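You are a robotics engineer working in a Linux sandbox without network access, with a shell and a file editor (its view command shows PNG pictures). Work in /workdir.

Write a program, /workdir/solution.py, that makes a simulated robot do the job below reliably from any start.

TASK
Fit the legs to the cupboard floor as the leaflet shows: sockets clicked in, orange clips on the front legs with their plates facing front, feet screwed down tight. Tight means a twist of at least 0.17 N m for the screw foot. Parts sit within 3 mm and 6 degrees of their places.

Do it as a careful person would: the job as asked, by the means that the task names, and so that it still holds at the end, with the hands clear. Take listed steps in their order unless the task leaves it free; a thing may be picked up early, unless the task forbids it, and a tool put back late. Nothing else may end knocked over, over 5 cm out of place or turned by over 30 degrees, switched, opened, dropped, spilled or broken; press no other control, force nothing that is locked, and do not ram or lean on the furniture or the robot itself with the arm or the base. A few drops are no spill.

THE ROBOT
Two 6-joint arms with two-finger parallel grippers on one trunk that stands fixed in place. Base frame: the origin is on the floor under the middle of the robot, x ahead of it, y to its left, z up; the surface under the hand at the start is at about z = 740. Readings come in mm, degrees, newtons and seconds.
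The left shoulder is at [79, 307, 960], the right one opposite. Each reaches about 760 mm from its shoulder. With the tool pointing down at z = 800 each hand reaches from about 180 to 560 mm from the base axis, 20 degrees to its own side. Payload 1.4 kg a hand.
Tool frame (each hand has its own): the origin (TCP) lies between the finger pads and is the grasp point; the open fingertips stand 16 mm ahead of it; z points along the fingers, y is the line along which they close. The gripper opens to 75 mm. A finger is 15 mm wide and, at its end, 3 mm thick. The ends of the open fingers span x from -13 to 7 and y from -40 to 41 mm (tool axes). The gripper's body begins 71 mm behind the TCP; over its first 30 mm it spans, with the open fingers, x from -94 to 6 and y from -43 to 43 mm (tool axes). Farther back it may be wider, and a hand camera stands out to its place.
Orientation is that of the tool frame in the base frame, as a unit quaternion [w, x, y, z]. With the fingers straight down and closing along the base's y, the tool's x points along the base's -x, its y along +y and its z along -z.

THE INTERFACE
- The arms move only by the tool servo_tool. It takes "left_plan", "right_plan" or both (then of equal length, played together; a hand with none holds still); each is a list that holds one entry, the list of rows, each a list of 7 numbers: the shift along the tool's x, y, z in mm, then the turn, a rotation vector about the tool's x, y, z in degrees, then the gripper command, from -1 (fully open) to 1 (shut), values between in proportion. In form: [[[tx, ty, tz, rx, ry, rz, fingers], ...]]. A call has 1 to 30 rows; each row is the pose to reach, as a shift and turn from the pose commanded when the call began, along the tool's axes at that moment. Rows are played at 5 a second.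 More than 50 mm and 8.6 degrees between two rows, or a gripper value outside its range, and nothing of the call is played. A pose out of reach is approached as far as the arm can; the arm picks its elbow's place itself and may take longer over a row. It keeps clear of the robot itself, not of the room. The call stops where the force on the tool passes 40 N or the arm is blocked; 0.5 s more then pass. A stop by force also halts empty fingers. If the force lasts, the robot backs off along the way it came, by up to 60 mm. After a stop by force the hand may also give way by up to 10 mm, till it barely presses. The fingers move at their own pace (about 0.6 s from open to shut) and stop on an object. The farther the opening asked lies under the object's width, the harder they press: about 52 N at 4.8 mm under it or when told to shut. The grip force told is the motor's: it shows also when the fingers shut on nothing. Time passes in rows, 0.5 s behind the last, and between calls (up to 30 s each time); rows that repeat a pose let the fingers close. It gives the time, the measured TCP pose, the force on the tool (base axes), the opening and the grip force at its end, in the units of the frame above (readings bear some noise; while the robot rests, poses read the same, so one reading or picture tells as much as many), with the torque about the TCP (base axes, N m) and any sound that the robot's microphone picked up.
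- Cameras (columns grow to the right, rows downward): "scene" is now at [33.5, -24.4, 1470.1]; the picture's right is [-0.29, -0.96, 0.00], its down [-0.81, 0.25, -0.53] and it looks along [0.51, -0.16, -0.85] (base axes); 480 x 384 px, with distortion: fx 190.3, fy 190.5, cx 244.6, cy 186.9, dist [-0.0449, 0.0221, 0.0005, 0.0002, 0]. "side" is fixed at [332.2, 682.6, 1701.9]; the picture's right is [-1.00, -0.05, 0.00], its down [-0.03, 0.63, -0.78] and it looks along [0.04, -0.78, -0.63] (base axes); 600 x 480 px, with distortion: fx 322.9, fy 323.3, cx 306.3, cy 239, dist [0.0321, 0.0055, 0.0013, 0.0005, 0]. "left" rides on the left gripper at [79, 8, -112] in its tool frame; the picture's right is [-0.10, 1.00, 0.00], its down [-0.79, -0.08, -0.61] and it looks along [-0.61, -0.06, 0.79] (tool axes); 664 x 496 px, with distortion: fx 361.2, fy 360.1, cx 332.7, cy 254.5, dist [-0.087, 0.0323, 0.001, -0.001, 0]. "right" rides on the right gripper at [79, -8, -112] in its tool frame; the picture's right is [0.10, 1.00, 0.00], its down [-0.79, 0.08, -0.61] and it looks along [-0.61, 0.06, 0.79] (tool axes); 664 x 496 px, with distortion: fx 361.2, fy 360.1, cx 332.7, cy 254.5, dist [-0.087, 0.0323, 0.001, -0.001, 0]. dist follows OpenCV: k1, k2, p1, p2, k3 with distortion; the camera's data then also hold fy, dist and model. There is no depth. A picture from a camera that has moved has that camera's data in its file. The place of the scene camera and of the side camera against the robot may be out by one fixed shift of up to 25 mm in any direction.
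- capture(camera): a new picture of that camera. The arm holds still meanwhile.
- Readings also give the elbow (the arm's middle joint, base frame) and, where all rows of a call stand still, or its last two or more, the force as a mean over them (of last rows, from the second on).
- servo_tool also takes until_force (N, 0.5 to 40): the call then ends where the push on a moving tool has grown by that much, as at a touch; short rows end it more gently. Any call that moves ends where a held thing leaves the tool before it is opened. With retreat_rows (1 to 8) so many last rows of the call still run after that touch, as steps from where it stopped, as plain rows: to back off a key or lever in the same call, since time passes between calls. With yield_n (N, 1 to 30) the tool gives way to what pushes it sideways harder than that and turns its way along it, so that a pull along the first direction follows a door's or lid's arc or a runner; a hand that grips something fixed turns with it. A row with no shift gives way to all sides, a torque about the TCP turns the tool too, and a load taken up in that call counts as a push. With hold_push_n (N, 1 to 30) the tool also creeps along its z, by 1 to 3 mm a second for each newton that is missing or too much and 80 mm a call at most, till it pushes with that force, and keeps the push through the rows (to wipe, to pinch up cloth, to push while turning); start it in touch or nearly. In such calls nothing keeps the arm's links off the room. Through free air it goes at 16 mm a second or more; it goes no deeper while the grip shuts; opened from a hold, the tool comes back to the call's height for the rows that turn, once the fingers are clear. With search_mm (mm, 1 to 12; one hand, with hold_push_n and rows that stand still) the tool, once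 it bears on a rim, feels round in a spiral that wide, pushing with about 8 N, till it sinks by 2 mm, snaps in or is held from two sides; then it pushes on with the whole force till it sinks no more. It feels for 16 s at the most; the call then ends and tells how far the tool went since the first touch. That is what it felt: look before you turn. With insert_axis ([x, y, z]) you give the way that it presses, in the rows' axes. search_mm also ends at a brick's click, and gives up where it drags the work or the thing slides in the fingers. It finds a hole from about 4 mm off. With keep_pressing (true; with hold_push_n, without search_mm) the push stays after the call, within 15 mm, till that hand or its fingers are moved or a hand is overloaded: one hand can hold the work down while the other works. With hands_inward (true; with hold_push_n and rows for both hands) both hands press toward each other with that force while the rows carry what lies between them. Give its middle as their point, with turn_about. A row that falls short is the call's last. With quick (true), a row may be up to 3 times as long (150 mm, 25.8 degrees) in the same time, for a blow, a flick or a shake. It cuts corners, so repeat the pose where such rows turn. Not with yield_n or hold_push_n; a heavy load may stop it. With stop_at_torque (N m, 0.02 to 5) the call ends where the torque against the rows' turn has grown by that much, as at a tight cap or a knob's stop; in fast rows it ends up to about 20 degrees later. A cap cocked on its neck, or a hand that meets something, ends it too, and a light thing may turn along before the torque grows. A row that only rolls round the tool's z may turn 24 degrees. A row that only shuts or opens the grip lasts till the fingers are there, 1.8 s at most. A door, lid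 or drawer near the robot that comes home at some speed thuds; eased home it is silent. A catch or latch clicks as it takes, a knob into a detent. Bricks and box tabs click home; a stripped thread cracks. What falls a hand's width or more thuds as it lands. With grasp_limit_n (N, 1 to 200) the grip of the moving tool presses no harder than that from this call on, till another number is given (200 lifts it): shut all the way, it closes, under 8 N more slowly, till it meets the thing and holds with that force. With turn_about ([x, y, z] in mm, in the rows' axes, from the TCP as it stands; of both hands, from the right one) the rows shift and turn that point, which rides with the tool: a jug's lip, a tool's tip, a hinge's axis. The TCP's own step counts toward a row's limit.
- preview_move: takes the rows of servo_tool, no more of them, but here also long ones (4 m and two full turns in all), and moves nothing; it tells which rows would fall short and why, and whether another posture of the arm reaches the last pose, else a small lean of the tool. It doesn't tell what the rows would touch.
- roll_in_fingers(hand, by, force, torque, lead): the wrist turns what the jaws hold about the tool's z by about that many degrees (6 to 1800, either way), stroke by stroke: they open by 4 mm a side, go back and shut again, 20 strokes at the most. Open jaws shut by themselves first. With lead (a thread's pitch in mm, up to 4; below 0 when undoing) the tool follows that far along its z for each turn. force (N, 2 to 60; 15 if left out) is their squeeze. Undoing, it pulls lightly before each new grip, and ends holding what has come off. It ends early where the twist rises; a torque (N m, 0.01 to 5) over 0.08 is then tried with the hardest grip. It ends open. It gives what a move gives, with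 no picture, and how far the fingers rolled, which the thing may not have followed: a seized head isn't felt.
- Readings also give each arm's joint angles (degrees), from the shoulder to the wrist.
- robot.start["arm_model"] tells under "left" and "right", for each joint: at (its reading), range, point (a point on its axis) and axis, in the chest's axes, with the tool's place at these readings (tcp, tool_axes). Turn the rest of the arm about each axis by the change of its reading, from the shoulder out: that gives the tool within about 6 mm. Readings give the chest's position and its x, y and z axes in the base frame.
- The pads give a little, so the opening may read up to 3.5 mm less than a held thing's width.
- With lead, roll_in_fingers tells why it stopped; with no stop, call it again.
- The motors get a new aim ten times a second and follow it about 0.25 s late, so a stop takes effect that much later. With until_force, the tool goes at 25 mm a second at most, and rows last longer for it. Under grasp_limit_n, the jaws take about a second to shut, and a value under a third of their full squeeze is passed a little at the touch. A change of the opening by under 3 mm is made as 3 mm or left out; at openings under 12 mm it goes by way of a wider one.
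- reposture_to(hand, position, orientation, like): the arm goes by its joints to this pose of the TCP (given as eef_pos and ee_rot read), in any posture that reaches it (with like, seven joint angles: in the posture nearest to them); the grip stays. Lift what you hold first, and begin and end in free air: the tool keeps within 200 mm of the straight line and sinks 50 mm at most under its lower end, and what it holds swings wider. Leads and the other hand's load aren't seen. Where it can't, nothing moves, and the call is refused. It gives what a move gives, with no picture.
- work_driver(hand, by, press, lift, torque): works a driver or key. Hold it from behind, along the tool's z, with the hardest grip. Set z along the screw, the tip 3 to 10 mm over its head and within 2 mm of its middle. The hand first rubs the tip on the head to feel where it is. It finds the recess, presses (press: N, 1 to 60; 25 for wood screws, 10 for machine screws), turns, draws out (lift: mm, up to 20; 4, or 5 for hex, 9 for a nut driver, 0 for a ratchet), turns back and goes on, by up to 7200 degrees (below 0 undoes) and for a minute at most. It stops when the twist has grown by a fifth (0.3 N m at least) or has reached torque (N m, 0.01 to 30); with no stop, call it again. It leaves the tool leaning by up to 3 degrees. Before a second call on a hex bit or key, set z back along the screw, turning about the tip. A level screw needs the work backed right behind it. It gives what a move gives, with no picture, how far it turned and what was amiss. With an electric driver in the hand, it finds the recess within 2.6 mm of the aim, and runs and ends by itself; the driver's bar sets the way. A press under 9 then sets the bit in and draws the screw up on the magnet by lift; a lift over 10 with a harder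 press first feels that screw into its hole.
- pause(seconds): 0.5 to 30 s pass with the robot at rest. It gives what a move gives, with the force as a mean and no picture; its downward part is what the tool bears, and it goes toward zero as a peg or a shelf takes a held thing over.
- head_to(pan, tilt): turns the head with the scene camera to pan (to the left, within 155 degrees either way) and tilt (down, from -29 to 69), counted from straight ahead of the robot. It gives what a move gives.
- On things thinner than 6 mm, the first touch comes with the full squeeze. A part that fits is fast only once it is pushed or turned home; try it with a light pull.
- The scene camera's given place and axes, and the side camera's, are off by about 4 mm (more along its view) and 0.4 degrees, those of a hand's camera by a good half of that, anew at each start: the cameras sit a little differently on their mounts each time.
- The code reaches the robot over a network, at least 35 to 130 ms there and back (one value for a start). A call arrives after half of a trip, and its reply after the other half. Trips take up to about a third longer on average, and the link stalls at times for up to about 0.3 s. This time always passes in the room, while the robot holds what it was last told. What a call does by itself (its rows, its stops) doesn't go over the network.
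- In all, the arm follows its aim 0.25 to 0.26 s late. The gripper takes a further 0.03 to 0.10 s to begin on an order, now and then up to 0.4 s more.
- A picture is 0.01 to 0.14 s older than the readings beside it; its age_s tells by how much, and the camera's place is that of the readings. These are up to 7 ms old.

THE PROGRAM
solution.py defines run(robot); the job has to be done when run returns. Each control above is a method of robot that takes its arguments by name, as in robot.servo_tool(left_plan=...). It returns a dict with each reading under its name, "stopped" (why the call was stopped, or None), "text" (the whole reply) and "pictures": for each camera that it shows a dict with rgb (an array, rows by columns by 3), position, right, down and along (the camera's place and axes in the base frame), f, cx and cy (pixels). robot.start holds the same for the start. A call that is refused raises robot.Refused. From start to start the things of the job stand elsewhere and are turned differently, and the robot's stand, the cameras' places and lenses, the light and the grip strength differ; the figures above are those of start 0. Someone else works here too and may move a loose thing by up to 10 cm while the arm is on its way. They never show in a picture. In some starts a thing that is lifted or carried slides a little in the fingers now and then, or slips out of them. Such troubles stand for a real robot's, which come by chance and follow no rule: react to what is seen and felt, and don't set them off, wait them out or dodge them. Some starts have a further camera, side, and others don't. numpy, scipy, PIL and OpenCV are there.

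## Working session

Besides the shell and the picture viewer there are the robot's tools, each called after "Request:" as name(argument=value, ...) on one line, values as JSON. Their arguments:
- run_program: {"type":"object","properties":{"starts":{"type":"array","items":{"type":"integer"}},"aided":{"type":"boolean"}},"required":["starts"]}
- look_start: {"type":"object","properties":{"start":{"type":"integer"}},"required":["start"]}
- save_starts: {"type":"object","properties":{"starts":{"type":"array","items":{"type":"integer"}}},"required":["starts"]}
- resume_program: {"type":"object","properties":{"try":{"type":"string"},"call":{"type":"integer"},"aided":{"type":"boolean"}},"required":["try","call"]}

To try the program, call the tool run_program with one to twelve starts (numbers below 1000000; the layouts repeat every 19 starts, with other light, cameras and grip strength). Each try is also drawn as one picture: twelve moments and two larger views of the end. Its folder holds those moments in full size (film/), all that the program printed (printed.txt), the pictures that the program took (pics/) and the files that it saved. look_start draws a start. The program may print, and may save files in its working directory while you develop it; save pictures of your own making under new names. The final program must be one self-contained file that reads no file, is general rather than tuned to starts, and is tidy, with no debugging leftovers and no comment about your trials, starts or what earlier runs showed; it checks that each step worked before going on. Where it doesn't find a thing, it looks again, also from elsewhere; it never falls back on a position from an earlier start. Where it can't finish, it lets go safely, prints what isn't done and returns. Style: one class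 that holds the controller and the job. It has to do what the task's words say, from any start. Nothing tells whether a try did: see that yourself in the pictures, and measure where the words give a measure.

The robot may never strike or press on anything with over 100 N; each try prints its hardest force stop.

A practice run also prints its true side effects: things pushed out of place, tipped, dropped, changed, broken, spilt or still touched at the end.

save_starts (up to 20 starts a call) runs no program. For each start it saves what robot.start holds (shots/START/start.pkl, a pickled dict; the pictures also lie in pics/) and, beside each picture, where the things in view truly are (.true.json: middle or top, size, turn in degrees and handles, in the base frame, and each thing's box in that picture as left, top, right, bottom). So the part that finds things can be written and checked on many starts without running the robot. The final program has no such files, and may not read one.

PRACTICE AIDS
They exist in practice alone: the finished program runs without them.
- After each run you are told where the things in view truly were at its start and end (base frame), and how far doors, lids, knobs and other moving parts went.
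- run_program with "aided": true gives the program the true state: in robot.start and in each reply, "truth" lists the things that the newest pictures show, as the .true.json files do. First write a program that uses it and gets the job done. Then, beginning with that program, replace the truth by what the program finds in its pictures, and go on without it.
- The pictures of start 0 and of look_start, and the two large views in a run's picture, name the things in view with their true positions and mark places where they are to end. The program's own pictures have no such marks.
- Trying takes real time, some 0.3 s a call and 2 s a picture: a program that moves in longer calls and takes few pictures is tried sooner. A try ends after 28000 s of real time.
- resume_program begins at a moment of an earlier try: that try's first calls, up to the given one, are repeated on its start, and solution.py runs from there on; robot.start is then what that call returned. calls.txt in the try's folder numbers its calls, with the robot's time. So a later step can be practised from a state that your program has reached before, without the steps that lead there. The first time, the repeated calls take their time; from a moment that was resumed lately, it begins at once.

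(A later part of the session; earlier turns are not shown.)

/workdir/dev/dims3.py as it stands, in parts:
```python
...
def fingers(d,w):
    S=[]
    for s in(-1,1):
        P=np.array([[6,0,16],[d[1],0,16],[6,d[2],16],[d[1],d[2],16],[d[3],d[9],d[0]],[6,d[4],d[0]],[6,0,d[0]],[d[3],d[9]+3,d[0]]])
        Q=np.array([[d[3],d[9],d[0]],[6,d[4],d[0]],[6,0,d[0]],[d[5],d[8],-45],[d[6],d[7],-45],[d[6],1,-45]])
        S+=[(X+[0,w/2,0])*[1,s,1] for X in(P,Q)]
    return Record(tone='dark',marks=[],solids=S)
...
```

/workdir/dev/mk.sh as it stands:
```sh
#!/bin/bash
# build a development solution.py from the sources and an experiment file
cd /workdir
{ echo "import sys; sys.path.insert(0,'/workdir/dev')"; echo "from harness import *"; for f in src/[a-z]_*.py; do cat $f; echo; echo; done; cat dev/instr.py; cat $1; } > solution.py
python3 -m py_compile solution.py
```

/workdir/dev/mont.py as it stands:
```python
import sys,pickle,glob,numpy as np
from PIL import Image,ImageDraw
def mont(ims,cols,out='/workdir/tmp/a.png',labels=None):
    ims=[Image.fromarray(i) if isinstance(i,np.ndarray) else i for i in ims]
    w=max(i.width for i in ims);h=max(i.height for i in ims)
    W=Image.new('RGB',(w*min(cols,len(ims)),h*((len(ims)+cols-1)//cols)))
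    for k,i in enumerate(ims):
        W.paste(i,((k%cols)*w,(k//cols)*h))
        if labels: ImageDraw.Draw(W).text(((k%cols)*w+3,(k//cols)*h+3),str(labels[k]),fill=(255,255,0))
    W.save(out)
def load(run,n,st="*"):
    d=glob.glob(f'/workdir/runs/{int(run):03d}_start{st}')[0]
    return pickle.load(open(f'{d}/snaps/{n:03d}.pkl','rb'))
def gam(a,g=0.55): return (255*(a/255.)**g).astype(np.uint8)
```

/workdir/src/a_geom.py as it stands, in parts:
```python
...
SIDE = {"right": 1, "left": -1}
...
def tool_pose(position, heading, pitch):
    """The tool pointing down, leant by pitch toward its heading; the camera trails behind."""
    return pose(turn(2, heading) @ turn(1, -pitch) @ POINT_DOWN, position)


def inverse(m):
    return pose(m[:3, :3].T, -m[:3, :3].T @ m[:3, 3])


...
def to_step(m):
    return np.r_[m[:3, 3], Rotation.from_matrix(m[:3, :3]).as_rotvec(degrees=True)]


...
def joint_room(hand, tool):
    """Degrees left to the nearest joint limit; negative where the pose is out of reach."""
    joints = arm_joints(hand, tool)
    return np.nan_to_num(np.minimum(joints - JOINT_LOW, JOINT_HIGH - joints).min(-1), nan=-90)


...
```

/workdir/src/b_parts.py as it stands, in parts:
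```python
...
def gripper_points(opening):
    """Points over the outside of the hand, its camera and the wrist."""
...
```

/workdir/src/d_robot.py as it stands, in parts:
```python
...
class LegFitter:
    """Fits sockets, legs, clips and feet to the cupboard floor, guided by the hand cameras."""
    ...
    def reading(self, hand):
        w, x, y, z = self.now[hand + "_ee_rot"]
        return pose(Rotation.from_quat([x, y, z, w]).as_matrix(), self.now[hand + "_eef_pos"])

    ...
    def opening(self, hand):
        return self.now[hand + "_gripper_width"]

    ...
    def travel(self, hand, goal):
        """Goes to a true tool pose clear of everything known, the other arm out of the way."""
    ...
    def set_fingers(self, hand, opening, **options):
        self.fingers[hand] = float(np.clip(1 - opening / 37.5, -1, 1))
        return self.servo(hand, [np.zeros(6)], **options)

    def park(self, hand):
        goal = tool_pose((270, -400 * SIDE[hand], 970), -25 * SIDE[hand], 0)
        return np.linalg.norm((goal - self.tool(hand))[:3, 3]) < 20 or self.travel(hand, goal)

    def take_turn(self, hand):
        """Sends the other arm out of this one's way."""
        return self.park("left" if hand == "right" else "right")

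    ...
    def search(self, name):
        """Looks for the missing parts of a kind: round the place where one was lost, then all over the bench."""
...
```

```bash
cd /workdir; cat > dev/stat.py <<'EOF'
import sys,re,glob
for d in sorted(glob.glob(f'/workdir/runs/{int(sys.argv[1]):03d}_start*')):
    out=[];cur=None
    for l in open(d+'/log.txt'):
        if l.startswith('PLAN'): w=l.replace('[',' ').replace(']',' ').split(); cur=[w[1][0]+w[8][0]+w[4][0]+w[6].split('.')[0],[]]; out.append(cur)
        m=re.match(r'  PUSH \d+ rel \[(.*?)\]',l)
        if m and cur: cur[1].append([float(x) for x in m.group(1).split()])
    print(d.split('start')[1],' '.join(f'{a}:{len(b)}' for a,b in out))
EOF
python3 dev/stat.py 16; grep -E "STROKES|INSPECT.*foot|stop_at|SCREWED" runs/016_start13/log.txt | tail -32 | sed 's/the command.*//; s/stopped in row/STOP/; s/(left hand).*//; s/(right hand).*//' | cut -c1-200
```

```text
1 s3l20:1 s1l20:3 s2l10:1 s0l-15:1 l2r25:1 l1r20:1 l3l20:1 l0r5:0 l0r5:0 l0r5:0 l0r5:0 l0r5:0 l0r5:0 l0r5:0 l0r5:0
11 s3l25:2 s2l20:1 s1r30:1 s1r30:1 s0l20:1 l1r30:1 l0r20:1 l2r20:1 l3l25:1 c0r15:1 c1r40:1 f3l30:5 f0l25:1 f2l20:1 f1l40:16 f1r50:1
13 s2l20:1 s1l25:4 s3r25:1 s0l-5:1 l3r20:1 l2r30:1 l1r5:1 l0r5:1 c0r20:1 c1r0:1 f2l25:0 f2l25:1 f1l30:3 f0l10:1 f3r30:1
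16 s2l25:1 s0l20:0 s0l20:1 s3r30:1 s1l30:3 l1r20:1 l3r25:1 l2l30:3 l0r30:1 c1r15:0 c1r15:1 c0r35:1 f2l30:1 f1l20:1 f0l15:2 f3l45:4
2 s1l25:2 s2l20:1 s3r20:1 s0l-15:1 l2r20:1 l0r20:1 l3r15:1 l1r5:0 l1r0:0 l1r-10:1 c0r10:1 c1r-15:1 f0l20:1 f2l30:1 f3r30:2
8 s1l-10:1 s2l20:0 s0l-10:5 s3l20:1 s2l-15:1 l0r15:2 l2l20:2 l3r25:1 l1r5:0 l1r0:1 c0r10:1 c1r5:1 f2l20:1 f1l20:1 f3l25:1 f0l-20:0 f0l-20:0 f0l-15:0 f0l-20:0 f0l-20:0 f0l-20:0 f0l-20:0 f0l-20:0
  INSPECT p134 foot 0 True sup 0.74 n 131 [ 0.2 -1.3  0.1  0.6 -0.3  0. ] z 2.8 yaw 0.0 true ([357.0, 31.0, 851.0], 113.0, 0) -92.0
  #612 t=882.7 servo l {'stop_at_torque': 0.2} F [1.6, -1.9, 3.3] Tz 0.05 w 48.9 15.1 | 
  INSPECT p135 foot 0 True sup 0.73 n 131 [ 0.2 -1.2 -0.1  0.5 -0.2  0. ] z 1.0 yaw 0.0 true ([357.0, 31.0, 849.0], -37.0, 0) -92.0
  #619 t=893.7 servo l {'stop_at_torque': 0.2} F [-1.6, 3.4, -0.5] Tz 0.06 w 48.5 14.6 | STOP 13 
  INSPECT p136 foot 0 True sup 0.73 n 131 [ 0.3 -1.2  0.   0.6 -0.2  0. ] z 0.0 yaw 0.0 true ([357.0, 31.0, 848.0], -124.0, 0) -92.0
  #626 t=904.0 servo l {'stop_at_torque': 0.3} F [-2.2, 2.2, 0.2] Tz 0.12 w 48.7 15.1 | STOP 10 
SCREWED 0 [('foot', ([358.0, 31.0, 848.0], -133.0, 0)), ('leg', ([358.0, 31.0, 809.0], 176.0, 0)), ('clip', ([350.0, 31.0, 807.0], -93.0, 0)), ('floor', ([429.0, -77.0, 749.0], -92.0, 0))]
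  INSPECT p141 foot 3 True sup 0.92 n 111 [ 0.   0.1 -0.4  0.6  0.3 -0. ] z 15.3 yaw -0.0 true ([510.0, -184.0, 864.0], 122.0, 0) -92.0
STROKES (3, 'right') right 5.0 60.0 -90.0
  INSPECT p143 foot 3 True sup 0.90 n 127 [0.2 0.3 0.4 0.2 0.5 0. ] z 15.7 yaw 0.0 true ([510.0, -184.0, 864.0], 122.0, 0) -92.0
  #665 t=957.9 servo r {'stop_at_torque': 0.2} F [-6.8, -1.7, -0.5] Tz 0.06 w 48.7 14.7 | 
  INSPECT p144 foot 3 True sup 0.90 n 125 [ 0.2  0.5 -0.1  0.1  0.4 -0. ] z 14.0 yaw -0.0 true ([510.0, -184.0, 862.0], -27.0, 0) -92.0
  #673 t=971.4 servo r {'stop_at_torque': 0.2} F [4.6, 0.8, 0.6] Tz 0.06 w 48.9 14.9 | 
  INSPECT p145 foot 3 True sup 0.85 n 124 [ 0.1  0.3 -0.2  0.2  0.5  0. ] z 12.2 yaw 0.0 true ([510.0, -184.0, 861.0], -176.0, 0) -92.0
  #681 t=984.7 servo r {'stop_at_torque': 0.2} F [2.1, 0.4, 0.2] Tz 0.09 w 48.9 14.9 | 
  INSPECT p146 foot 3 True sup 0.86 n 126 [ 0.2  0.3  0.5  0.2  0.4 -0. ] z 11.0 yaw -0.0 true ([510.0, -184.0, 859.0], 35.0, 0) -92.0
  #688 t=997.1 servo r {'stop_at_torque': 0.2} F [8.0, 1.2, 2.4] Tz 0.05 w 48.7 14.0 | 
  INSPECT p147 foot 3 True sup 0.86 n 125 [ 0.2  0.3 -0.3  0.2  0.4  0. ] z 9.0 yaw 0.0 true ([510.0, -184.0, 857.0], -114.0, 0) -92.0
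  #695 t=1009.8 servo r {'stop_at_torque': 0.2} F [5.2, 0.4, 0.1] Tz 0.06 w 48.7 14.0 | 
  INSPECT p148 foot 3 True sup 0.87 n 126 [ 0.2  0.2  0.4  0.1  0.4 -0. ] z 7.8 yaw -0.0 true ([510.0, -184.0, 856.0], 97.0, 0) -92.0
  #702 t=1022.6 servo r {'stop_at_torque': 0.2} F [4.6, 0.5, 2.7] Tz 0.05 w 48.9 14.9 | 
  INSPECT p149 foot 3 True sup 0.89 n 126 [ 0.2  0.3 -0.5  0.   0.4  0. ] z 5.7 yaw 0.0 true ([510.0, -184.0, 854.0], -52.0, 0) -92.0
  #709 t=1035.4 servo r {'stop_at_torque': 0.2} F [6.6, 0.9, 1.8] Tz 0.08 w 48.9 14.7 | 
  INSPECT p150 foot 3 True sup 0.89 n 126 [ 0.3  0.2 -0.   0.1  0.5  0. ] z 4.0 yaw 0.0 true ([510.0, -184.0, 852.0], 159.0, 0) -92.0
  #718 t=1049.8 servo r {'stop_at_torque': 0.2} F [0.3, -0.5, 1.4] Tz 0.07 w 48.7 14.5 | 
  INSPECT p151 foot 3 True sup 0.90 n 127 [ 0.3  0.4 -0.1  0.1  0.5  0. ] z 2.2 yaw 0.0 true ([510.0, -184.0, 851.0], 9.0, 0) -92.0
  #725 t=1062.3 servo r {'stop_at_torque': 0.2} F [8.2, 2.0, 0.4] Tz 0.07 w 48.9 14.9 | 
  INSPECT p152 foot 3 True sup 0.91 n 125 [0.1 0.1 0.3 0.2 0.5 0. ] z 0.8 yaw 0.0 true ([510.0, -184.0, 849.0], -139.0, 0) -92.0
  #734 t=1075.2 servo r {'stop_at_torque': 0.2} F [-5.3, -1.1, 0.3] Tz -0.01 w 48.9 14.9 | STOP 13 
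  INSPECT p153 foot 3 True sup 0.86 n 126 [ 0.3  0.3  0.1  0.1  0.5 -0. ] z 0.1 yaw -0.0 true ([510.0, -184.0, 848.0], 131.0, 0) -92.0
  #741 t=1085.9 servo r {'stop_at_torque': 0.3} F [-5.1, -0.8, 0.1] Tz 0.02 w 48.9 14.7 | STOP 10 
SCREWED 3 [('foot', ([510.0, -184.0, 848.0], 121.0, 0)), ('leg', ([510.0, -184.0, 809.0], -93.0, 0)), ('clip', ([342.0, -178.0, 807.0], -93.0, 0)), ('floor', ([429.0, -76.0, 749.0], -92.0, 0))]
```

```bash
cd /workdir; cat > dev/x7.py <<'EOF'
def run(robot):
    f=LegFitter(Rec(robot)); rng=np.random.default_rng(0); out=[]
    for hand in SIDE:
        f.park(hand)
    for hand in SIDE:
        f.take_turn(hand)
        f.travel(hand,tool_pose((300,-260*SIDE[hand],980),0,0)); n=0
        while n<260:
            x,y,h,p=rng.uniform(170,290),-SIDE[hand]*rng.uniform(-120,440),rng.uniform(-110,110),rng.uniform(-25,35)
            zs=np.linspace(950,760,28); P=np.array([tool_pose((x,y,z),h,p) for z in zs])
            if joint_room(hand,P).min()<4: continue
            if n==130: f.set_fingers(hand,50)
            o=inverse(f.reading(hand)); rows=[[float(v) for v in to_step(o@q)]+[f.fingers[hand]] for q in P]
            try: r=robot.preview_move(**{hand+'_plan':[rows]})
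            except robot.Refused as e: log(e); continue
            n+=1; out.append((hand,x,y,h,p,f.opening(hand),r['text']))
            if n<4: log(r['text'],list(r))
    pickle.dump(out,open('prev.pkl','wb'))
EOF
dev/mk.sh dev/x7.py
```

```text
(no output)
```

Request:
run_program(starts=[13], aided=true)

```text
start 13: the program ran to its end; ended at 36 s after 527 calls; force stops 0; side effects: none; picture: runs/017_start13/film.png
truly, at the start (base frame, mm): cupboard floor middle [429.0, -76.0, 749.0], turned -92.0 degrees; cabinet leg middle [230.0, -224.0, 786.0], turned -139.0 degrees; cabinet leg middle [235.0, -157.0, 786.0], turned -72.0 degrees; cabinet leg middle [356.0, -287.0, 786.0], turned -94.0 degrees; cabinet leg middle [527.0, -314.0, 786.0], turned -83.0 degrees; plinth clip middle [270.0, -315.0, 748.0], turned -56.0 degrees; plinth clip middle [422.0, -294.0, 748.0], turned -127.0 degrees; leg socket middle [244.0, 159.0, 757.0], turned -42.0 degrees; screw foot middle [252.0, 251.0, 756.0], turned -167.0 degrees; leg socket middle [350.0, 171.0, 757.0], turned -100.0 degrees; screw foot middle [362.0, 263.0, 756.0], turned -168.0 degrees; leg socket middle [443.0, 153.0, 757.0], turned -84.0 degrees; screw foot middle [550.0, 260.0, 756.0], turned -58.0 degrees; leg socket middle [528.0, 154.0, 757.0], turned -62.0 degrees; screw foot middle [442.0, 262.0, 756.0], turned 62.0 degrees; star knob middle [336.0, 440.0, 832.0], turned -90.0 degrees
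truly, at the end (base frame, mm): cupboard floor middle [429.0, -76.0, 749.0], turned -92.0 degrees; cabinet leg middle [230.0, -224.0, 786.0], turned -139.0 degrees; cabinet leg middle [235.0, -157.0, 786.0], turned -72.0 degrees; cabinet leg middle [356.0, -287.0, 786.0], turned -94.0 degrees; cabinet leg middle [527.0, -314.0, 786.0], turned -83.0 degrees; plinth clip middle [270.0, -315.0, 748.0], turned -56.0 degrees; plinth clip middle [422.0, -294.0, 748.0], turned -127.0 degrees; leg socket middle [244.0, 159.0, 757.0], turned -42.0 degrees; screw foot middle [252.0, 251.0, 756.0], turned -167.0 degrees; leg socket middle [350.0, 171.0, 757.0], turned -100.0 degrees; screw foot middle [362.0, 263.0, 756.0], turned -168.0 degrees; leg socket middle [443.0, 153.0, 757.0], turned -84.0 degrees; screw foot middle [550.0, 260.0, 756.0], turned -58.0 degrees; leg socket middle [528.0, 154.0, 757.0], turned -62.0 degrees; screw foot middle [442.0, 262.0, 756.0], turned 62.0 degrees; star knob middle [336.0, 440.0, 832.0], turned -90.0 degrees
```

```bash
cd /workdir; head -c 1500 runs/017_start13/log.txt; python3 - <<'EOF'
import pickle,re,collections
D=pickle.load(open('/workdir/runs/017_start13/prev.pkl','rb'))
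c=collections.Counter(re.sub(r'[\d.]+','N',d[-1])[:200] for d in D)
for k,v in c.most_common(8): print(v,k)
EOF
```

```text
right hand would fall short: row 27, 28 (row 27: the arm would meet the robot's body; short by 9.0 mm and 0.0 degrees; no clear posture reaches the last pose from here; it does with the tool turned by [-6.0, 14.0, 0.0] degrees about the base axes) ['stopped', 'text', 'right hand would fall short', 'truth', 'pictures']
every row is in reach ['stopped', 'text', 'every row is in reach', 'truth', 'pictures']
every row is in reach ['stopped', 'text', 'every row is in reach', 'truth', 'pictures']
every row is in reach ['stopped', 'text', 'every row is in reach', 'truth', 'pictures']
every row is in reach ['stopped', 'text', 'every row is in reach', 'truth', 'pictures']
every row is in reach ['stopped', 'text', 'every row is in reach', 'truth', 'pictures']
278 every row is in reach
31 left hand would fall short: row N, N, N, N, N, N, N, N, N, N, N, N, N, N, N, N, N (row N: the arm would meet the robot's body; short by N mm and N degrees; no clear posture reaches the last pose from 
19 right hand would fall short: row N, N, N, N, N, N, N, N, N, N, N, N, N, N, N, N (row N: the arm would meet the robot's body; short by N mm and N degrees; no clear posture reaches the last pose from he
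13 right hand would fall short: row N, N, N, N, N, N, N, N, N, N, N, N, N, N, N, N, N (row N: the arm would meet the robot's body; short by N mm and N degrees; no clear posture reaches the last pose from
13 left hand would fall short: row N, N, N, N, N, N, N (row N: the arm would meet the robot's body; short by N mm and N degrees; no clear posture reaches the last pose from here; it does with the tool tu
12 left hand would fall short: row N, N, N, N, N, N, N, N (row N: the arm would meet the robot's body; short by N mm and N degrees; no clear posture reaches the last pose from here; it does with the tool
10 right hand would fall short: row N, N, N, N, N, N (row N: the arm would meet the robot's body; short by N mm and N degrees; no clear posture reaches the last pose from here; it does with the tool turn
9 left hand would fall short: row N, N, N, N, N, N, N, N, N (row N: the arm would meet the robot's body; short by N mm and N degrees; no clear posture reaches the last pose from here; it does with the t
```

```bash
cd /workdir; cat > tmp/t17.py <<'EOF'
exec(open('/workdir/dev/off.py').read())
import re
D=pickle.load(open('/workdir/runs/017_start13/prev.pkl','rb')); zs=np.linspace(950,760,28)
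T=[];Y=[];O=[];ID=[];free=[]
for i,(hand,x,y,h,p,op,t) in enumerate(D):
    m=re.search(r'short: row ([\d, ]+)',t); first=int(m.group(1).split(',')[0]) if m else 99
    if m and "robot's body" not in t: print(t[:200]); continue
    for k,z in enumerate(zs):
        if k+1<=first: T.append(tool_pose((x,y,z),h,p)); Y.append(k+1==first); O.append(op); ID.append(i)
T=np.array(T);Y=np.array(Y);O=np.array(O);ID=np.array(ID)
def to_box(local, low, high):
    gaps = np.maximum(low - local, local - high); return np.linalg.norm(np.maximum(gaps, 0), axis=-1) + np.minimum(gaps.max(-1), 0)
G=np.zeros(len(T));W=np.zeros((len(T),3));Q=np.zeros((len(T),3))
for op in np.unique(O.round(-1)):
    s=O.round(-1)==op; P=gripper_points(op); w=P@T[s][:,:3,:3].transpose(0,2,1)+T[s][:,None,:3,3]
    g=to_box(w,np.array([-200,-470,812]),np.array([164,470,884]))-4; G[s]=g.min(1); W[s]=w[np.arange(len(w)),g.argmin(1)]; Q[s]=P[g.argmin(1)]
print('gap at first refusal',np.percentile(G[Y],[0,5,25,50,75,95,100]))
mins=np.array([G[(ID==i)&~Y].min() for i in np.unique(ID[~Y])]); print('least gap allowed',np.percentile(mins,[0,2,5,10,25]))
k=np.flatnonzero(Y); 
for i in k[np.argsort(-G[k])][:14]: print(round(G[i]),W[i].round(),Q[i].round(),np.round(D[ID[i]][1:6]),D[ID[i]][0][0])
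print(); k=np.array([np.flatnonzero((ID==i)&~Y)[G[(ID==i)&~Y].argmin()] for i in np.unique(ID[~Y])])
for i in k[np.argsort(G[k])][:14]: print(round(G[i]),W[i].round(),Q[i].round(),np.round(D[ID[i]][1:6]),D[ID[i]][0][0])
pickle.dump((T,Y,O,ID),open('tmp/prev.pkl','wb'))
EOF
python3 tmp/t17.py
```

```text
gap at first refusal [-40.  -39.1 -28.2 -20.1 -14.9   9.   73.1]
least gap allowed [-38.6 -35.4 -32.8 -29.5 -19.1]
73 [231. 394. 923.] [ 6. 33. -4.] [244. 364.  11.  26.  50.] l
64 [229. 260. 906.] [  6. -36. -14.] [242. 296.  -6.  13.  50.] l
45 [158. 358. 933.] [ 6. 25. 16.] [172. 337.  26.  11.  50.] l
39 [ 137. -292.  927.] [ -6. -40.  16.] [ 178. -286.  -91.   -1.   75.] r
31 [ 192. -431.  905.] [  6. -36. -14.] [ 225. -411.  -41.   20.   50.] r
25 [140. 237. 913.] [-6. 40. 16.] [179. 230.  87.  -3.  75.] l
24 [137. 344. 912.] [ -6. -40.  16.] [176. 351. -82. -17.  75.] l
24 [145. 293. 912.] [-6. 40. 16.] [185. 300. 100. -22.  75.] l
17 [182. 427. 896.] [ 6. 48. -4.] [219. 396.  41.  15.  75.] l
10 [ 178. -386.  887.] [  6. -30.   6.] [ 201. -367.  -39.    4.   50.] r
10 [ 155. -274.  898.] [ 6. 25. 16.] [ 179. -276.   89.   29.   50.] r
10 [ 148. -270.  898.] [  6. -40.  16.] [ 179. -245.  -50.   17.   75.] r
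9 [ 175. -462.  891.] [  6. -43.  16.] [ 209. -435.  -52.   25.   75.] r
6 [ 174. -242.  886.] [ 6. 43. 16.] [ 186. -284.    6.   -6.   75.] r

-39 [127. 431. 849.] [  88.  -22. -104.] [241. 410. -22.  16.  75.] l
-38 [127. -95. 850.] [ 100.   22. -104.] [261. -75.  18.  24.  50.] r
-38 [ 123. -243.  850.] [ 100.   22. -104.] [ 239. -180.   38.   21.   75.] r
-38 [120.  60. 850.] [ 100.  -22. -104.] [256.  26. -23.  30.  75.] r
-37 [113.  85. 851.] [ 100.  -22. -104.] [242.  37. -30.  27.  50.] r
-37 [111.  54. 851.] [ 100.  -22. -104.] [237. 108.  14.  26.  50.] r
-37 [  99. -156.  851.] [ 100.  -22. -104.] [ 226. -191.  -25.   20.   50.] r
-37 [ 91. -79. 851.] [ 100.  -22. -104.] [224. -43.   6.  26.  50.] r
-36 [112. -86. 852.] [ 100.  -22. -104.] [253. -69.  -2.  32.  75.] l
-36 [130. -63. 852.] [ 100.  -22. -104.] [250.  -3.  17.  23.  75.] r
-35 [ 125. -155.  853.] [ 100.   22. -104.] [226. -62.  52.  26.  50.] r
-35 [131. -27. 853.] [ 100.    0. -104.] [233.  57.  39.  23.  50.] l
-35 [ 102. -416.  853.] [ 100.  -22. -104.] [ 238. -432.  -16.   26.   75.] r
-35 [112. 340. 853.] [ 100.  -22. -104.] [234. 352.  -5.  13.  50.] l
```

```bash
cd /workdir; cat > tmp/t18.py <<'EOF'
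exec(open('/workdir/dev/off.py').read())
T,Y,O,ID=pickle.load(open('tmp/prev.pkl','rb')); D=pickle.load(open('/workdir/runs/017_start13/prev.pkl','rb'))
def to_box(local, low, high):
    gaps = np.maximum(low - local, local - high); return np.linalg.norm(np.maximum(gaps, 0), axis=-1) + np.minimum(gaps.max(-1), 0)
G=np.zeros(len(T));W=np.zeros((len(T),3));Q=np.zeros((len(T),3))
for op in np.unique(O.round(-1)):
    s=O.round(-1)==op; P=gripper_points(op); P=P[P[:,0]<8] if sys.argv[1]=='0' else P[(P[:,0]<8)|(P[:,2]<-140)]; w=P@T[s][:,:3,:3].transpose(0,2,1)+T[s][:,None,:3,3]
    g=to_box(w,np.array([-200,-470,812]),np.array([164,470,884])); G[s]=g.min(1); W[s]=w[np.arange(len(w)),g.argmin(1)]; Q[s]=P[g.argmin(1)]
print('gap at first refusal',np.percentile(G[Y],[0,5,25,50,75,95,100]))
mins=np.array([G[(ID==i)&~Y].min() for i in np.unique(ID[~Y])]); print('least gap allowed',np.percentile(mins,[0,2,5,10,25]))
k=np.flatnonzero(Y)
import matplotlib; matplotlib.use('Agg'); import matplotlib.pyplot as plt
fig,ax=plt.subplots(1,3,figsize=(15,5))
for a,pt in zip(ax,([80,0,-112],[-44,0,-166],[0,0,-60])):
    w=T[:,:3,:3]@np.array(pt,float)+T[:,:3,3]
    a.plot(w[~Y,0],w[~Y,2],'.',ms=1,c='0.6'); a.scatter(w[Y,0],w[Y,2],c=np.abs(np.abs(w[Y,1])-300),s=14,cmap='jet'); a.set_title(str(pt)); a.grid()
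plt.tight_layout(); plt.savefig('tmp/a.png',dpi=80)
EOF
python3 tmp/t18.py 0
```

```text
gap at first refusal [-29.3 -23.5 -15.6 -10.2  13.5  53.   85.4]
least gap allowed [-27.  -21.1 -17.5 -14.2  -8.3]Traceback (most recent call last):
  File "/workdir/tmp/t18.py", line 12, in <module>
    import matplotlib; matplotlib.use('Agg'); import matplotlib.pyplot as plt
    ^^^^^^^^^^^^^^^^^
ModuleNotFoundError: No module named 'matplotlib'
```

```bash
cd /workdir && ls && wc -l src/*.py dev/*.py && cat dev/mk.sh && cat src/a_geom.py src/b_parts.py
```

```text
__pycache__
dev
pics
runs
shots
solution.py
src
start0
tmp
   133 src/a_geom.py
   121 src/b_parts.py
   225 src/c_vision.py
   591 src/d_robot.py
   398 src/e_job.py
    31 dev/base.py
    40 dev/cal0.py
    42 dev/cal1.py
    14 dev/cal2.py
    49 dev/dims.py
    13 dev/dims2.py
    37 dev/dims3.py
    52 dev/harness.py
    81 dev/instr.py
    47 dev/kin.py
    14 dev/mont.py
    67 dev/off.py
    31 dev/rp.py
    10 dev/shapes0.py
     8 dev/stat.py
    29 dev/v0.py
     2 dev/x1.py
    31 dev/x2.py
    32 dev/x3.py
    13 dev/x4.py
    29 dev/x5.py
     2 dev/x6.py
    18 dev/x7.py
  2160 total
#!/bin/bash
# build a development solution.py from the sources and an experiment file
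cd /workdir
{ echo "import sys; sys.path.insert(0,'/workdir/dev')"; echo "from harness import *"; for f in src/[a-z]_*.py; do cat $f; echo; echo; done; cat dev/instr.py; cat $1; } > solution.py
python3 -m py_compile solution.py
import itertools
from types import SimpleNamespace as Record

import cv2
import numpy as np
from scipy.ndimage import map_coordinates, maximum_filter
from scipy.spatial.transform import Rotation

# ---------------------------------------------------------------- poses and arms

SIDE = {"right": 1, "left": -1}
POINT_DOWN = np.diag([-1.0, 1.0, -1.0])
JOINT_LOW = np.array([-148.0, -88, 22, -88, 2, -118])
JOINT_HIGH = np.array([173.0, 118, 175, 88, 178, 118])
JOINT_ZERO = np.array([0.0, 0, 90, 90, 90, 0])
WRIST_TO_TCP = np.array([-44.0, 0, -166.3])


def turn(axis, degrees):
    """Rotation matrix about coordinate axis 0, 1 or 2."""
    c, s = np.cos(np.radians(degrees)), np.sin(np.radians(degrees))
    i, j = (axis + 1) % 3, (axis + 2) % 3
    m = np.eye(3)
    m[i, i], m[i, j], m[j, i], m[j, j] = c, -s, s, c
    return m


def pose(rotation=np.eye(3), position=(0, 0, 0)):
    m = np.eye(4)
    m[:3, :3], m[:3, 3] = rotation, position
    return m


def shift(x=0.0, y=0.0, z=0.0):
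    return pose(position=(x, y, z))


def upright(x, y, z, yaw=0.0):
    return pose(turn(2, yaw), (x, y, z))


def tool_pose(position, heading, pitch):
    """The tool pointing down, leant by pitch toward its heading; the camera trails behind."""
    return pose(turn(2, heading) @ turn(1, -pitch) @ POINT_DOWN, position)


def inverse(m):
    return pose(m[:3, :3].T, -m[:3, :3].T @ m[:3, 3])


def apply(m, points):
    return np.asarray(points) @ m[:3, :3].T + m[:3, 3]


def from_step(step):
    """Pose from a shift (mm) and a rotation vector (degrees)."""
    return pose(cv2.Rodrigues(np.radians(np.asarray(step[3:], float)))[0], step[:3])


def to_step(m):
    return np.r_[m[:3, 3], Rotation.from_matrix(m[:3, :3]).as_rotvec(degrees=True)]


def yaw_of(m):
    return np.degrees(np.arctan2(m[1, 0] - m[0, 1], m[0, 0] + m[1, 1]))


def tilt_of(m):
    return np.degrees(np.arccos(np.clip(m[2, 2], -1, 1)))


def wrap(angle, period=360.0):
    return (angle + period / 2) % period - period / 2


def between(a, b, t):
    """The pose a fraction t of the way from a to b."""
    return a @ from_step(t * to_step(inverse(a) @ b))


def arm_frames(hand, joints):
    """Frames of the six joints, then of the tool."""
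    s, a = SIDE[hand], joints - JOINT_ZERO
    links = [((60, -300 * s, 960), 2, s), ((20, 0, 0), 1, 1), ((0, 0, 264), 1, 1),
             ((245, 0, 60), 1, 1), ((0, 0, -74), 0, -s), ((0, 0, 0), 2, -s)]
    frames, m = [], np.eye(4)
    for (offset, axis, sign), angle in zip(links, a):
        m = m @ pose(turn(axis, sign * angle), offset)
        frames.append(m)
    return frames + [m @ pose(POINT_DOWN, WRIST_TO_TCP)]


def arm_joints(hand, tool):
    """Joint angles (..., 6) for tool poses (..., 4, 4); NaN where the arm is too short."""
    s = SIDE[hand]
    hand_axes = tool[..., :3, :3] @ POINT_DOWN
    wrist = tool[..., :3, 3] - hand_axes @ WRIST_TO_TCP - [60, -300 * s, 960]
    swing = np.arctan2(wrist[..., 1], wrist[..., 0])
    cos, sin = np.cos(swing)[..., None], np.sin(swing)[..., None]
    ahead = cos * hand_axes[..., 0, :] + sin * hand_axes[..., 1, :]
    across = cos * hand_axes[..., 1, :] - sin * hand_axes[..., 0, :]
    lean = np.arctan2(ahead[..., 2], hand_axes[..., 2, 2])
    sway = -np.arcsin(np.clip(across[..., 2], -1, 1))
    roll = np.arctan2(across[..., 0], across[..., 1])
    x = np.hypot(wrist[..., 0], wrist[..., 1]) - 20 + 74 * np.sin(lean)
    y = wrist[..., 2] + 74 * np.cos(lean)
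    forearm = np.hypot(245, 60)
    c = (x * x + y * y - 264 ** 2 - forearm ** 2) / (2 * 264 * forearm)
    bend = np.arccos(np.where(np.abs(c) <= 1, c, np.nan))
    shoulder = np.arctan2(x, y) - np.arctan2(forearm * np.sin(bend), 264 + forearm * c)
    elbow = bend - np.arctan2(245, 60)
    angles = [s * swing, shoulder, elbow, lean - shoulder - elbow, -s * sway, -s * roll]
    return np.degrees(np.stack(angles, -1)) + JOINT_ZERO


def joint_room(hand, tool):
    """Degrees left to the nearest joint limit; negative where the pose is out of reach."""
    joints = arm_joints(hand, tool)
    return np.nan_to_num(np.minimum(joints - JOINT_LOW, JOINT_HIGH - joints).min(-1), nan=-90)


def gravity_torques(hand, frames):
    """Torque (N m) of the links' weight about each joint."""
    s, at = SIDE[hand], [f[:3, 3] for f in frames]
    axes = [frames[0][:3, 2], frames[1][:3, 1], frames[2][:3, 1], frames[3][:3, 1],
            -s * frames[4][:3, 0], -s * frames[5][:3, 2]]
    masses = [(1.5, (at[1] + at[2]) / 2), (1.0, (at[2] + at[3]) / 2), (0.45, (at[3] + at[4]) / 2),
              (0.4, at[4]), (0.7, apply(frames[5], [-8, 0, -70]))]
    torques = np.zeros(6)
    for j in range(1, 6):
        arm = sum(mass * (centre - at[j]) for mass, centre in masses[j - 1:])
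        torques[j] = 0.00981 * (arm[0] * axes[j][1] - arm[1] * axes[j][0])
    return torques
# ---------------------------------------------------------------- shapes (mm)

TABLE = 740.0
FLOOR_TOP = TABLE + 18
FLOOR_HALF = (150.3, 130.3)
CORNERS = [(-105.0, -75.0), (105.0, -75.0), (-105.0, 85.0), (105.0, 85.0)]  # the front is at -y
PEGS = [(x, y, 0) for x in (-16, 16) for y in (-16, 16)]
LEAFLET_HALF, LEAFLET_LEAN = 210.0, 28.0
PAD = np.array([0.0, 0.0, 8.0])  # the tool point that a gripped part's axis passes through


def circle(radius, z, sides=24):
    a = np.arange(sides) * 2 * np.pi / sides
    r = radius * 2 / (1 + np.cos(np.pi / sides))
    return np.c_[r * np.cos(a), r * np.sin(a), np.full(sides, float(z))]


def rectangle(half_x, half_y, z):
    return np.array([[half_x, half_y, z], [-half_x, half_y, z], [-half_x, -half_y, z], [half_x, -half_y, z]], float)


def turned(*profile):
    return np.concatenate([circle(radius, z) for radius, z in profile])


def box(xs, ys, zs):
    return np.array(list(itertools.product(xs, ys, zs)), float)


def make_shape(tone, solids, marks=(), ground=()):
    """Convex solids, lines on their tops and lines beneath them; a line run clockwise is dark inside."""
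    return Record(tone=tone, solids=list(solids), marks=list(marks), ground=list(ground))


def plain_shape(shape):
    """The shape as it is sought over the white floor, where a white part may be the brighter or the darker."""
    return make_shape("either", shape.solids) if shape.tone == "white" else shape


def socket_shape():
    plate = [rectangle(*half, z) for half in ((25.6, 24.6), (24.6, 25.6)) for z in (11, 13.9)]
    plate += [rectangle(24.6, 24.6, z) for z in (10, 14.9)]
    return make_shape("dark", [np.concatenate(plate), turned((18.65, 15), (18.65, 35))], [rectangle(11.27, 11.27, 35)[::-1]])


def leg_shape():
    return make_shape("dark", [box((-10.9, 10.9), (-10.9, 10.9), (0, 20)), turned((16, 20), (16, 24.5), (14, 26.5)),
                               turned((13.85, 24), (13.85, 69.5), (12.5, 71.5)), turned((17.45, 31.7), (17.45, 36)),
                               turned((12.25, 71), (12.25, 90), (10.9, 92))])


def clip_shape():
    angles = np.radians(np.linspace(126, 414, 13))
    ring = [np.array([[r * np.cos(a), r * np.sin(a), z] for r in (15, 19) for a in pair for z in (0.1, 15.9)])
            for pair in zip(angles, angles[1:])]
    return make_shape("orange", ring + [box((-7.3, 7.3), (-28, -16), (0.1, 15.9)),
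                                        box((-22, 22), (-31, -27.8), (0.1, 15.9))])


def foot_shape():
    return make_shape("white", [turned((23.6, 23.6), (25, 25), (25, 30.6), (23.6, 32))])


def finger_solids(opening):
    lower = [[6.4, 0, 14.8], [-5.7, 0, 14.8], [6.4, 2.3, 14.8], [-5.7, 2.3, 14.8], [-26.6, 3, -11.4]]
    middle = [[-26.6, 0, -11.4], [6.4, 7.2, -11.4], [6.4, 0, -11.4]]
    upper = [[-74.3, 0.8, -46.2], [6.4, 21.7, -46.2], [6.4, 1, -46.2]]
    return [(np.array(corners) + [0, opening / 2, 0]) * [1, side, 1]
            for side in (-1, 1) for corners in (lower + middle, middle + upper)]


def gripper_solids(opening):
    half = opening / 2 + 25
    return finger_solids(opening) + [box((-80, 6.4), (-half, half), (-70, -50)), box((-80, 6.4), (-50, 50), (-110, -70))]


def gripper_points(opening):
    """Points over the outside of the hand, its camera and the wrist."""
    points = []
    for share in np.linspace(0, 1, 7):
        z, back = 16 - 61 * share, -6 - 75 * share
        for x, side in itertools.product(np.linspace(back, 6.5, 2 + int(4 * share)), (-1, 1)):
            points += [[x, side * opening / 2, z], [x, side * (opening / 2 + 3 + 24 * share ** 1.5), z]]
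    half = opening / 2 + 35
    points = [points, box(np.linspace(-94, 6, 6), np.linspace(-half, half, 8), (-50,)),
              box((-94, -44, 6), (-half, half), (-68,)), box((-94, -44, 6), (-45, 45), (-95,)),
              box((10, 28, 46, 64), (-8, 8), (-114,)), box((70, 88, 100), (-22, 0, 22), (-130, -104))]
    points += [circle(r, z, 8) + [-44, 0, 0] for r, z in ((34, -120), (55, -150), (75, -180))]
    return np.concatenate(points)


def probes(*rings):
    """Pairs of points just inside and outside a part's outline; x is toward the camera."""
    pairs = [[(r * np.cos(a), r * np.sin(a), z) for r in (inner, outer)]
             for z, inner, outer, degrees in rings for a in np.radians(degrees)]
    return np.array(pairs)


# grip: height of the pads; seat: height over the floor's top when home; travel: the way from first touch to there;
# hover: gap for a look; push: force (N); slack: how far off it still goes in; period: symmetry (0 if round).
KINDS = {
    "socket": Record(shape=socket_shape(), extras=[box((-20, 20), (-20, 20), (0, 10))], tiers=[(33, 15), (19, 35)],
                     count=4, height=35, width=38, opening=62, grip=28, period=90,
                     seat=-10, travel=10, hover=25, push=22, slack=1.1,
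                     probes=probes((13, 20, 42, range(-90, 91, 30)), (35, 8, 38, [140, 180, 220]),
                                   (33, 13, 40, [-110, 110]))),
    "leg": Record(shape=leg_shape(), extras=[], tiers=[(17.5, 36), (14, 92)],
                  count=4, height=92, width=28, opening=56, grip=56, period=90,
                  seat=5, travel=20, hover=25, push=14, slack=1.1,
                  probes=probes(*[(z, 6, 22, [-90, 90]) for z in (10, 30, 50, 70, 88)], (92, 3, 21, [160, 200]),
                                (0, 5, 25, [-20, 20]))),
    "clip": Record(shape=clip_shape(), extras=[], tiers=[(36, 16)],
                   count=2, height=16, width=37, opening=60, grip=12.5, period=360,
                   seat=41, travel=56, hover=14, push=14, slack=2.5,
                   probes=probes((10, 16, 46, range(0, 360, 30)))),
    "foot": Record(shape=foot_shape(), extras=[turned((17, 0), (17, 24))], tiers=[(25, 32)],
                   count=4, height=32, width=50, opening=75, grip=27, period=0,
                   seat=74.3, travel=22.7, hover=14, push=8, slack=1.6,
                   probes=probes((30, 18, 32, range(90, 271, 30)), (25, 18, 34, range(-60, 61, 30)))),
}
THREAD_START, THREAD_PITCH = 15.7, 4.0  # a foot rests this far over its seat before it is turned
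```

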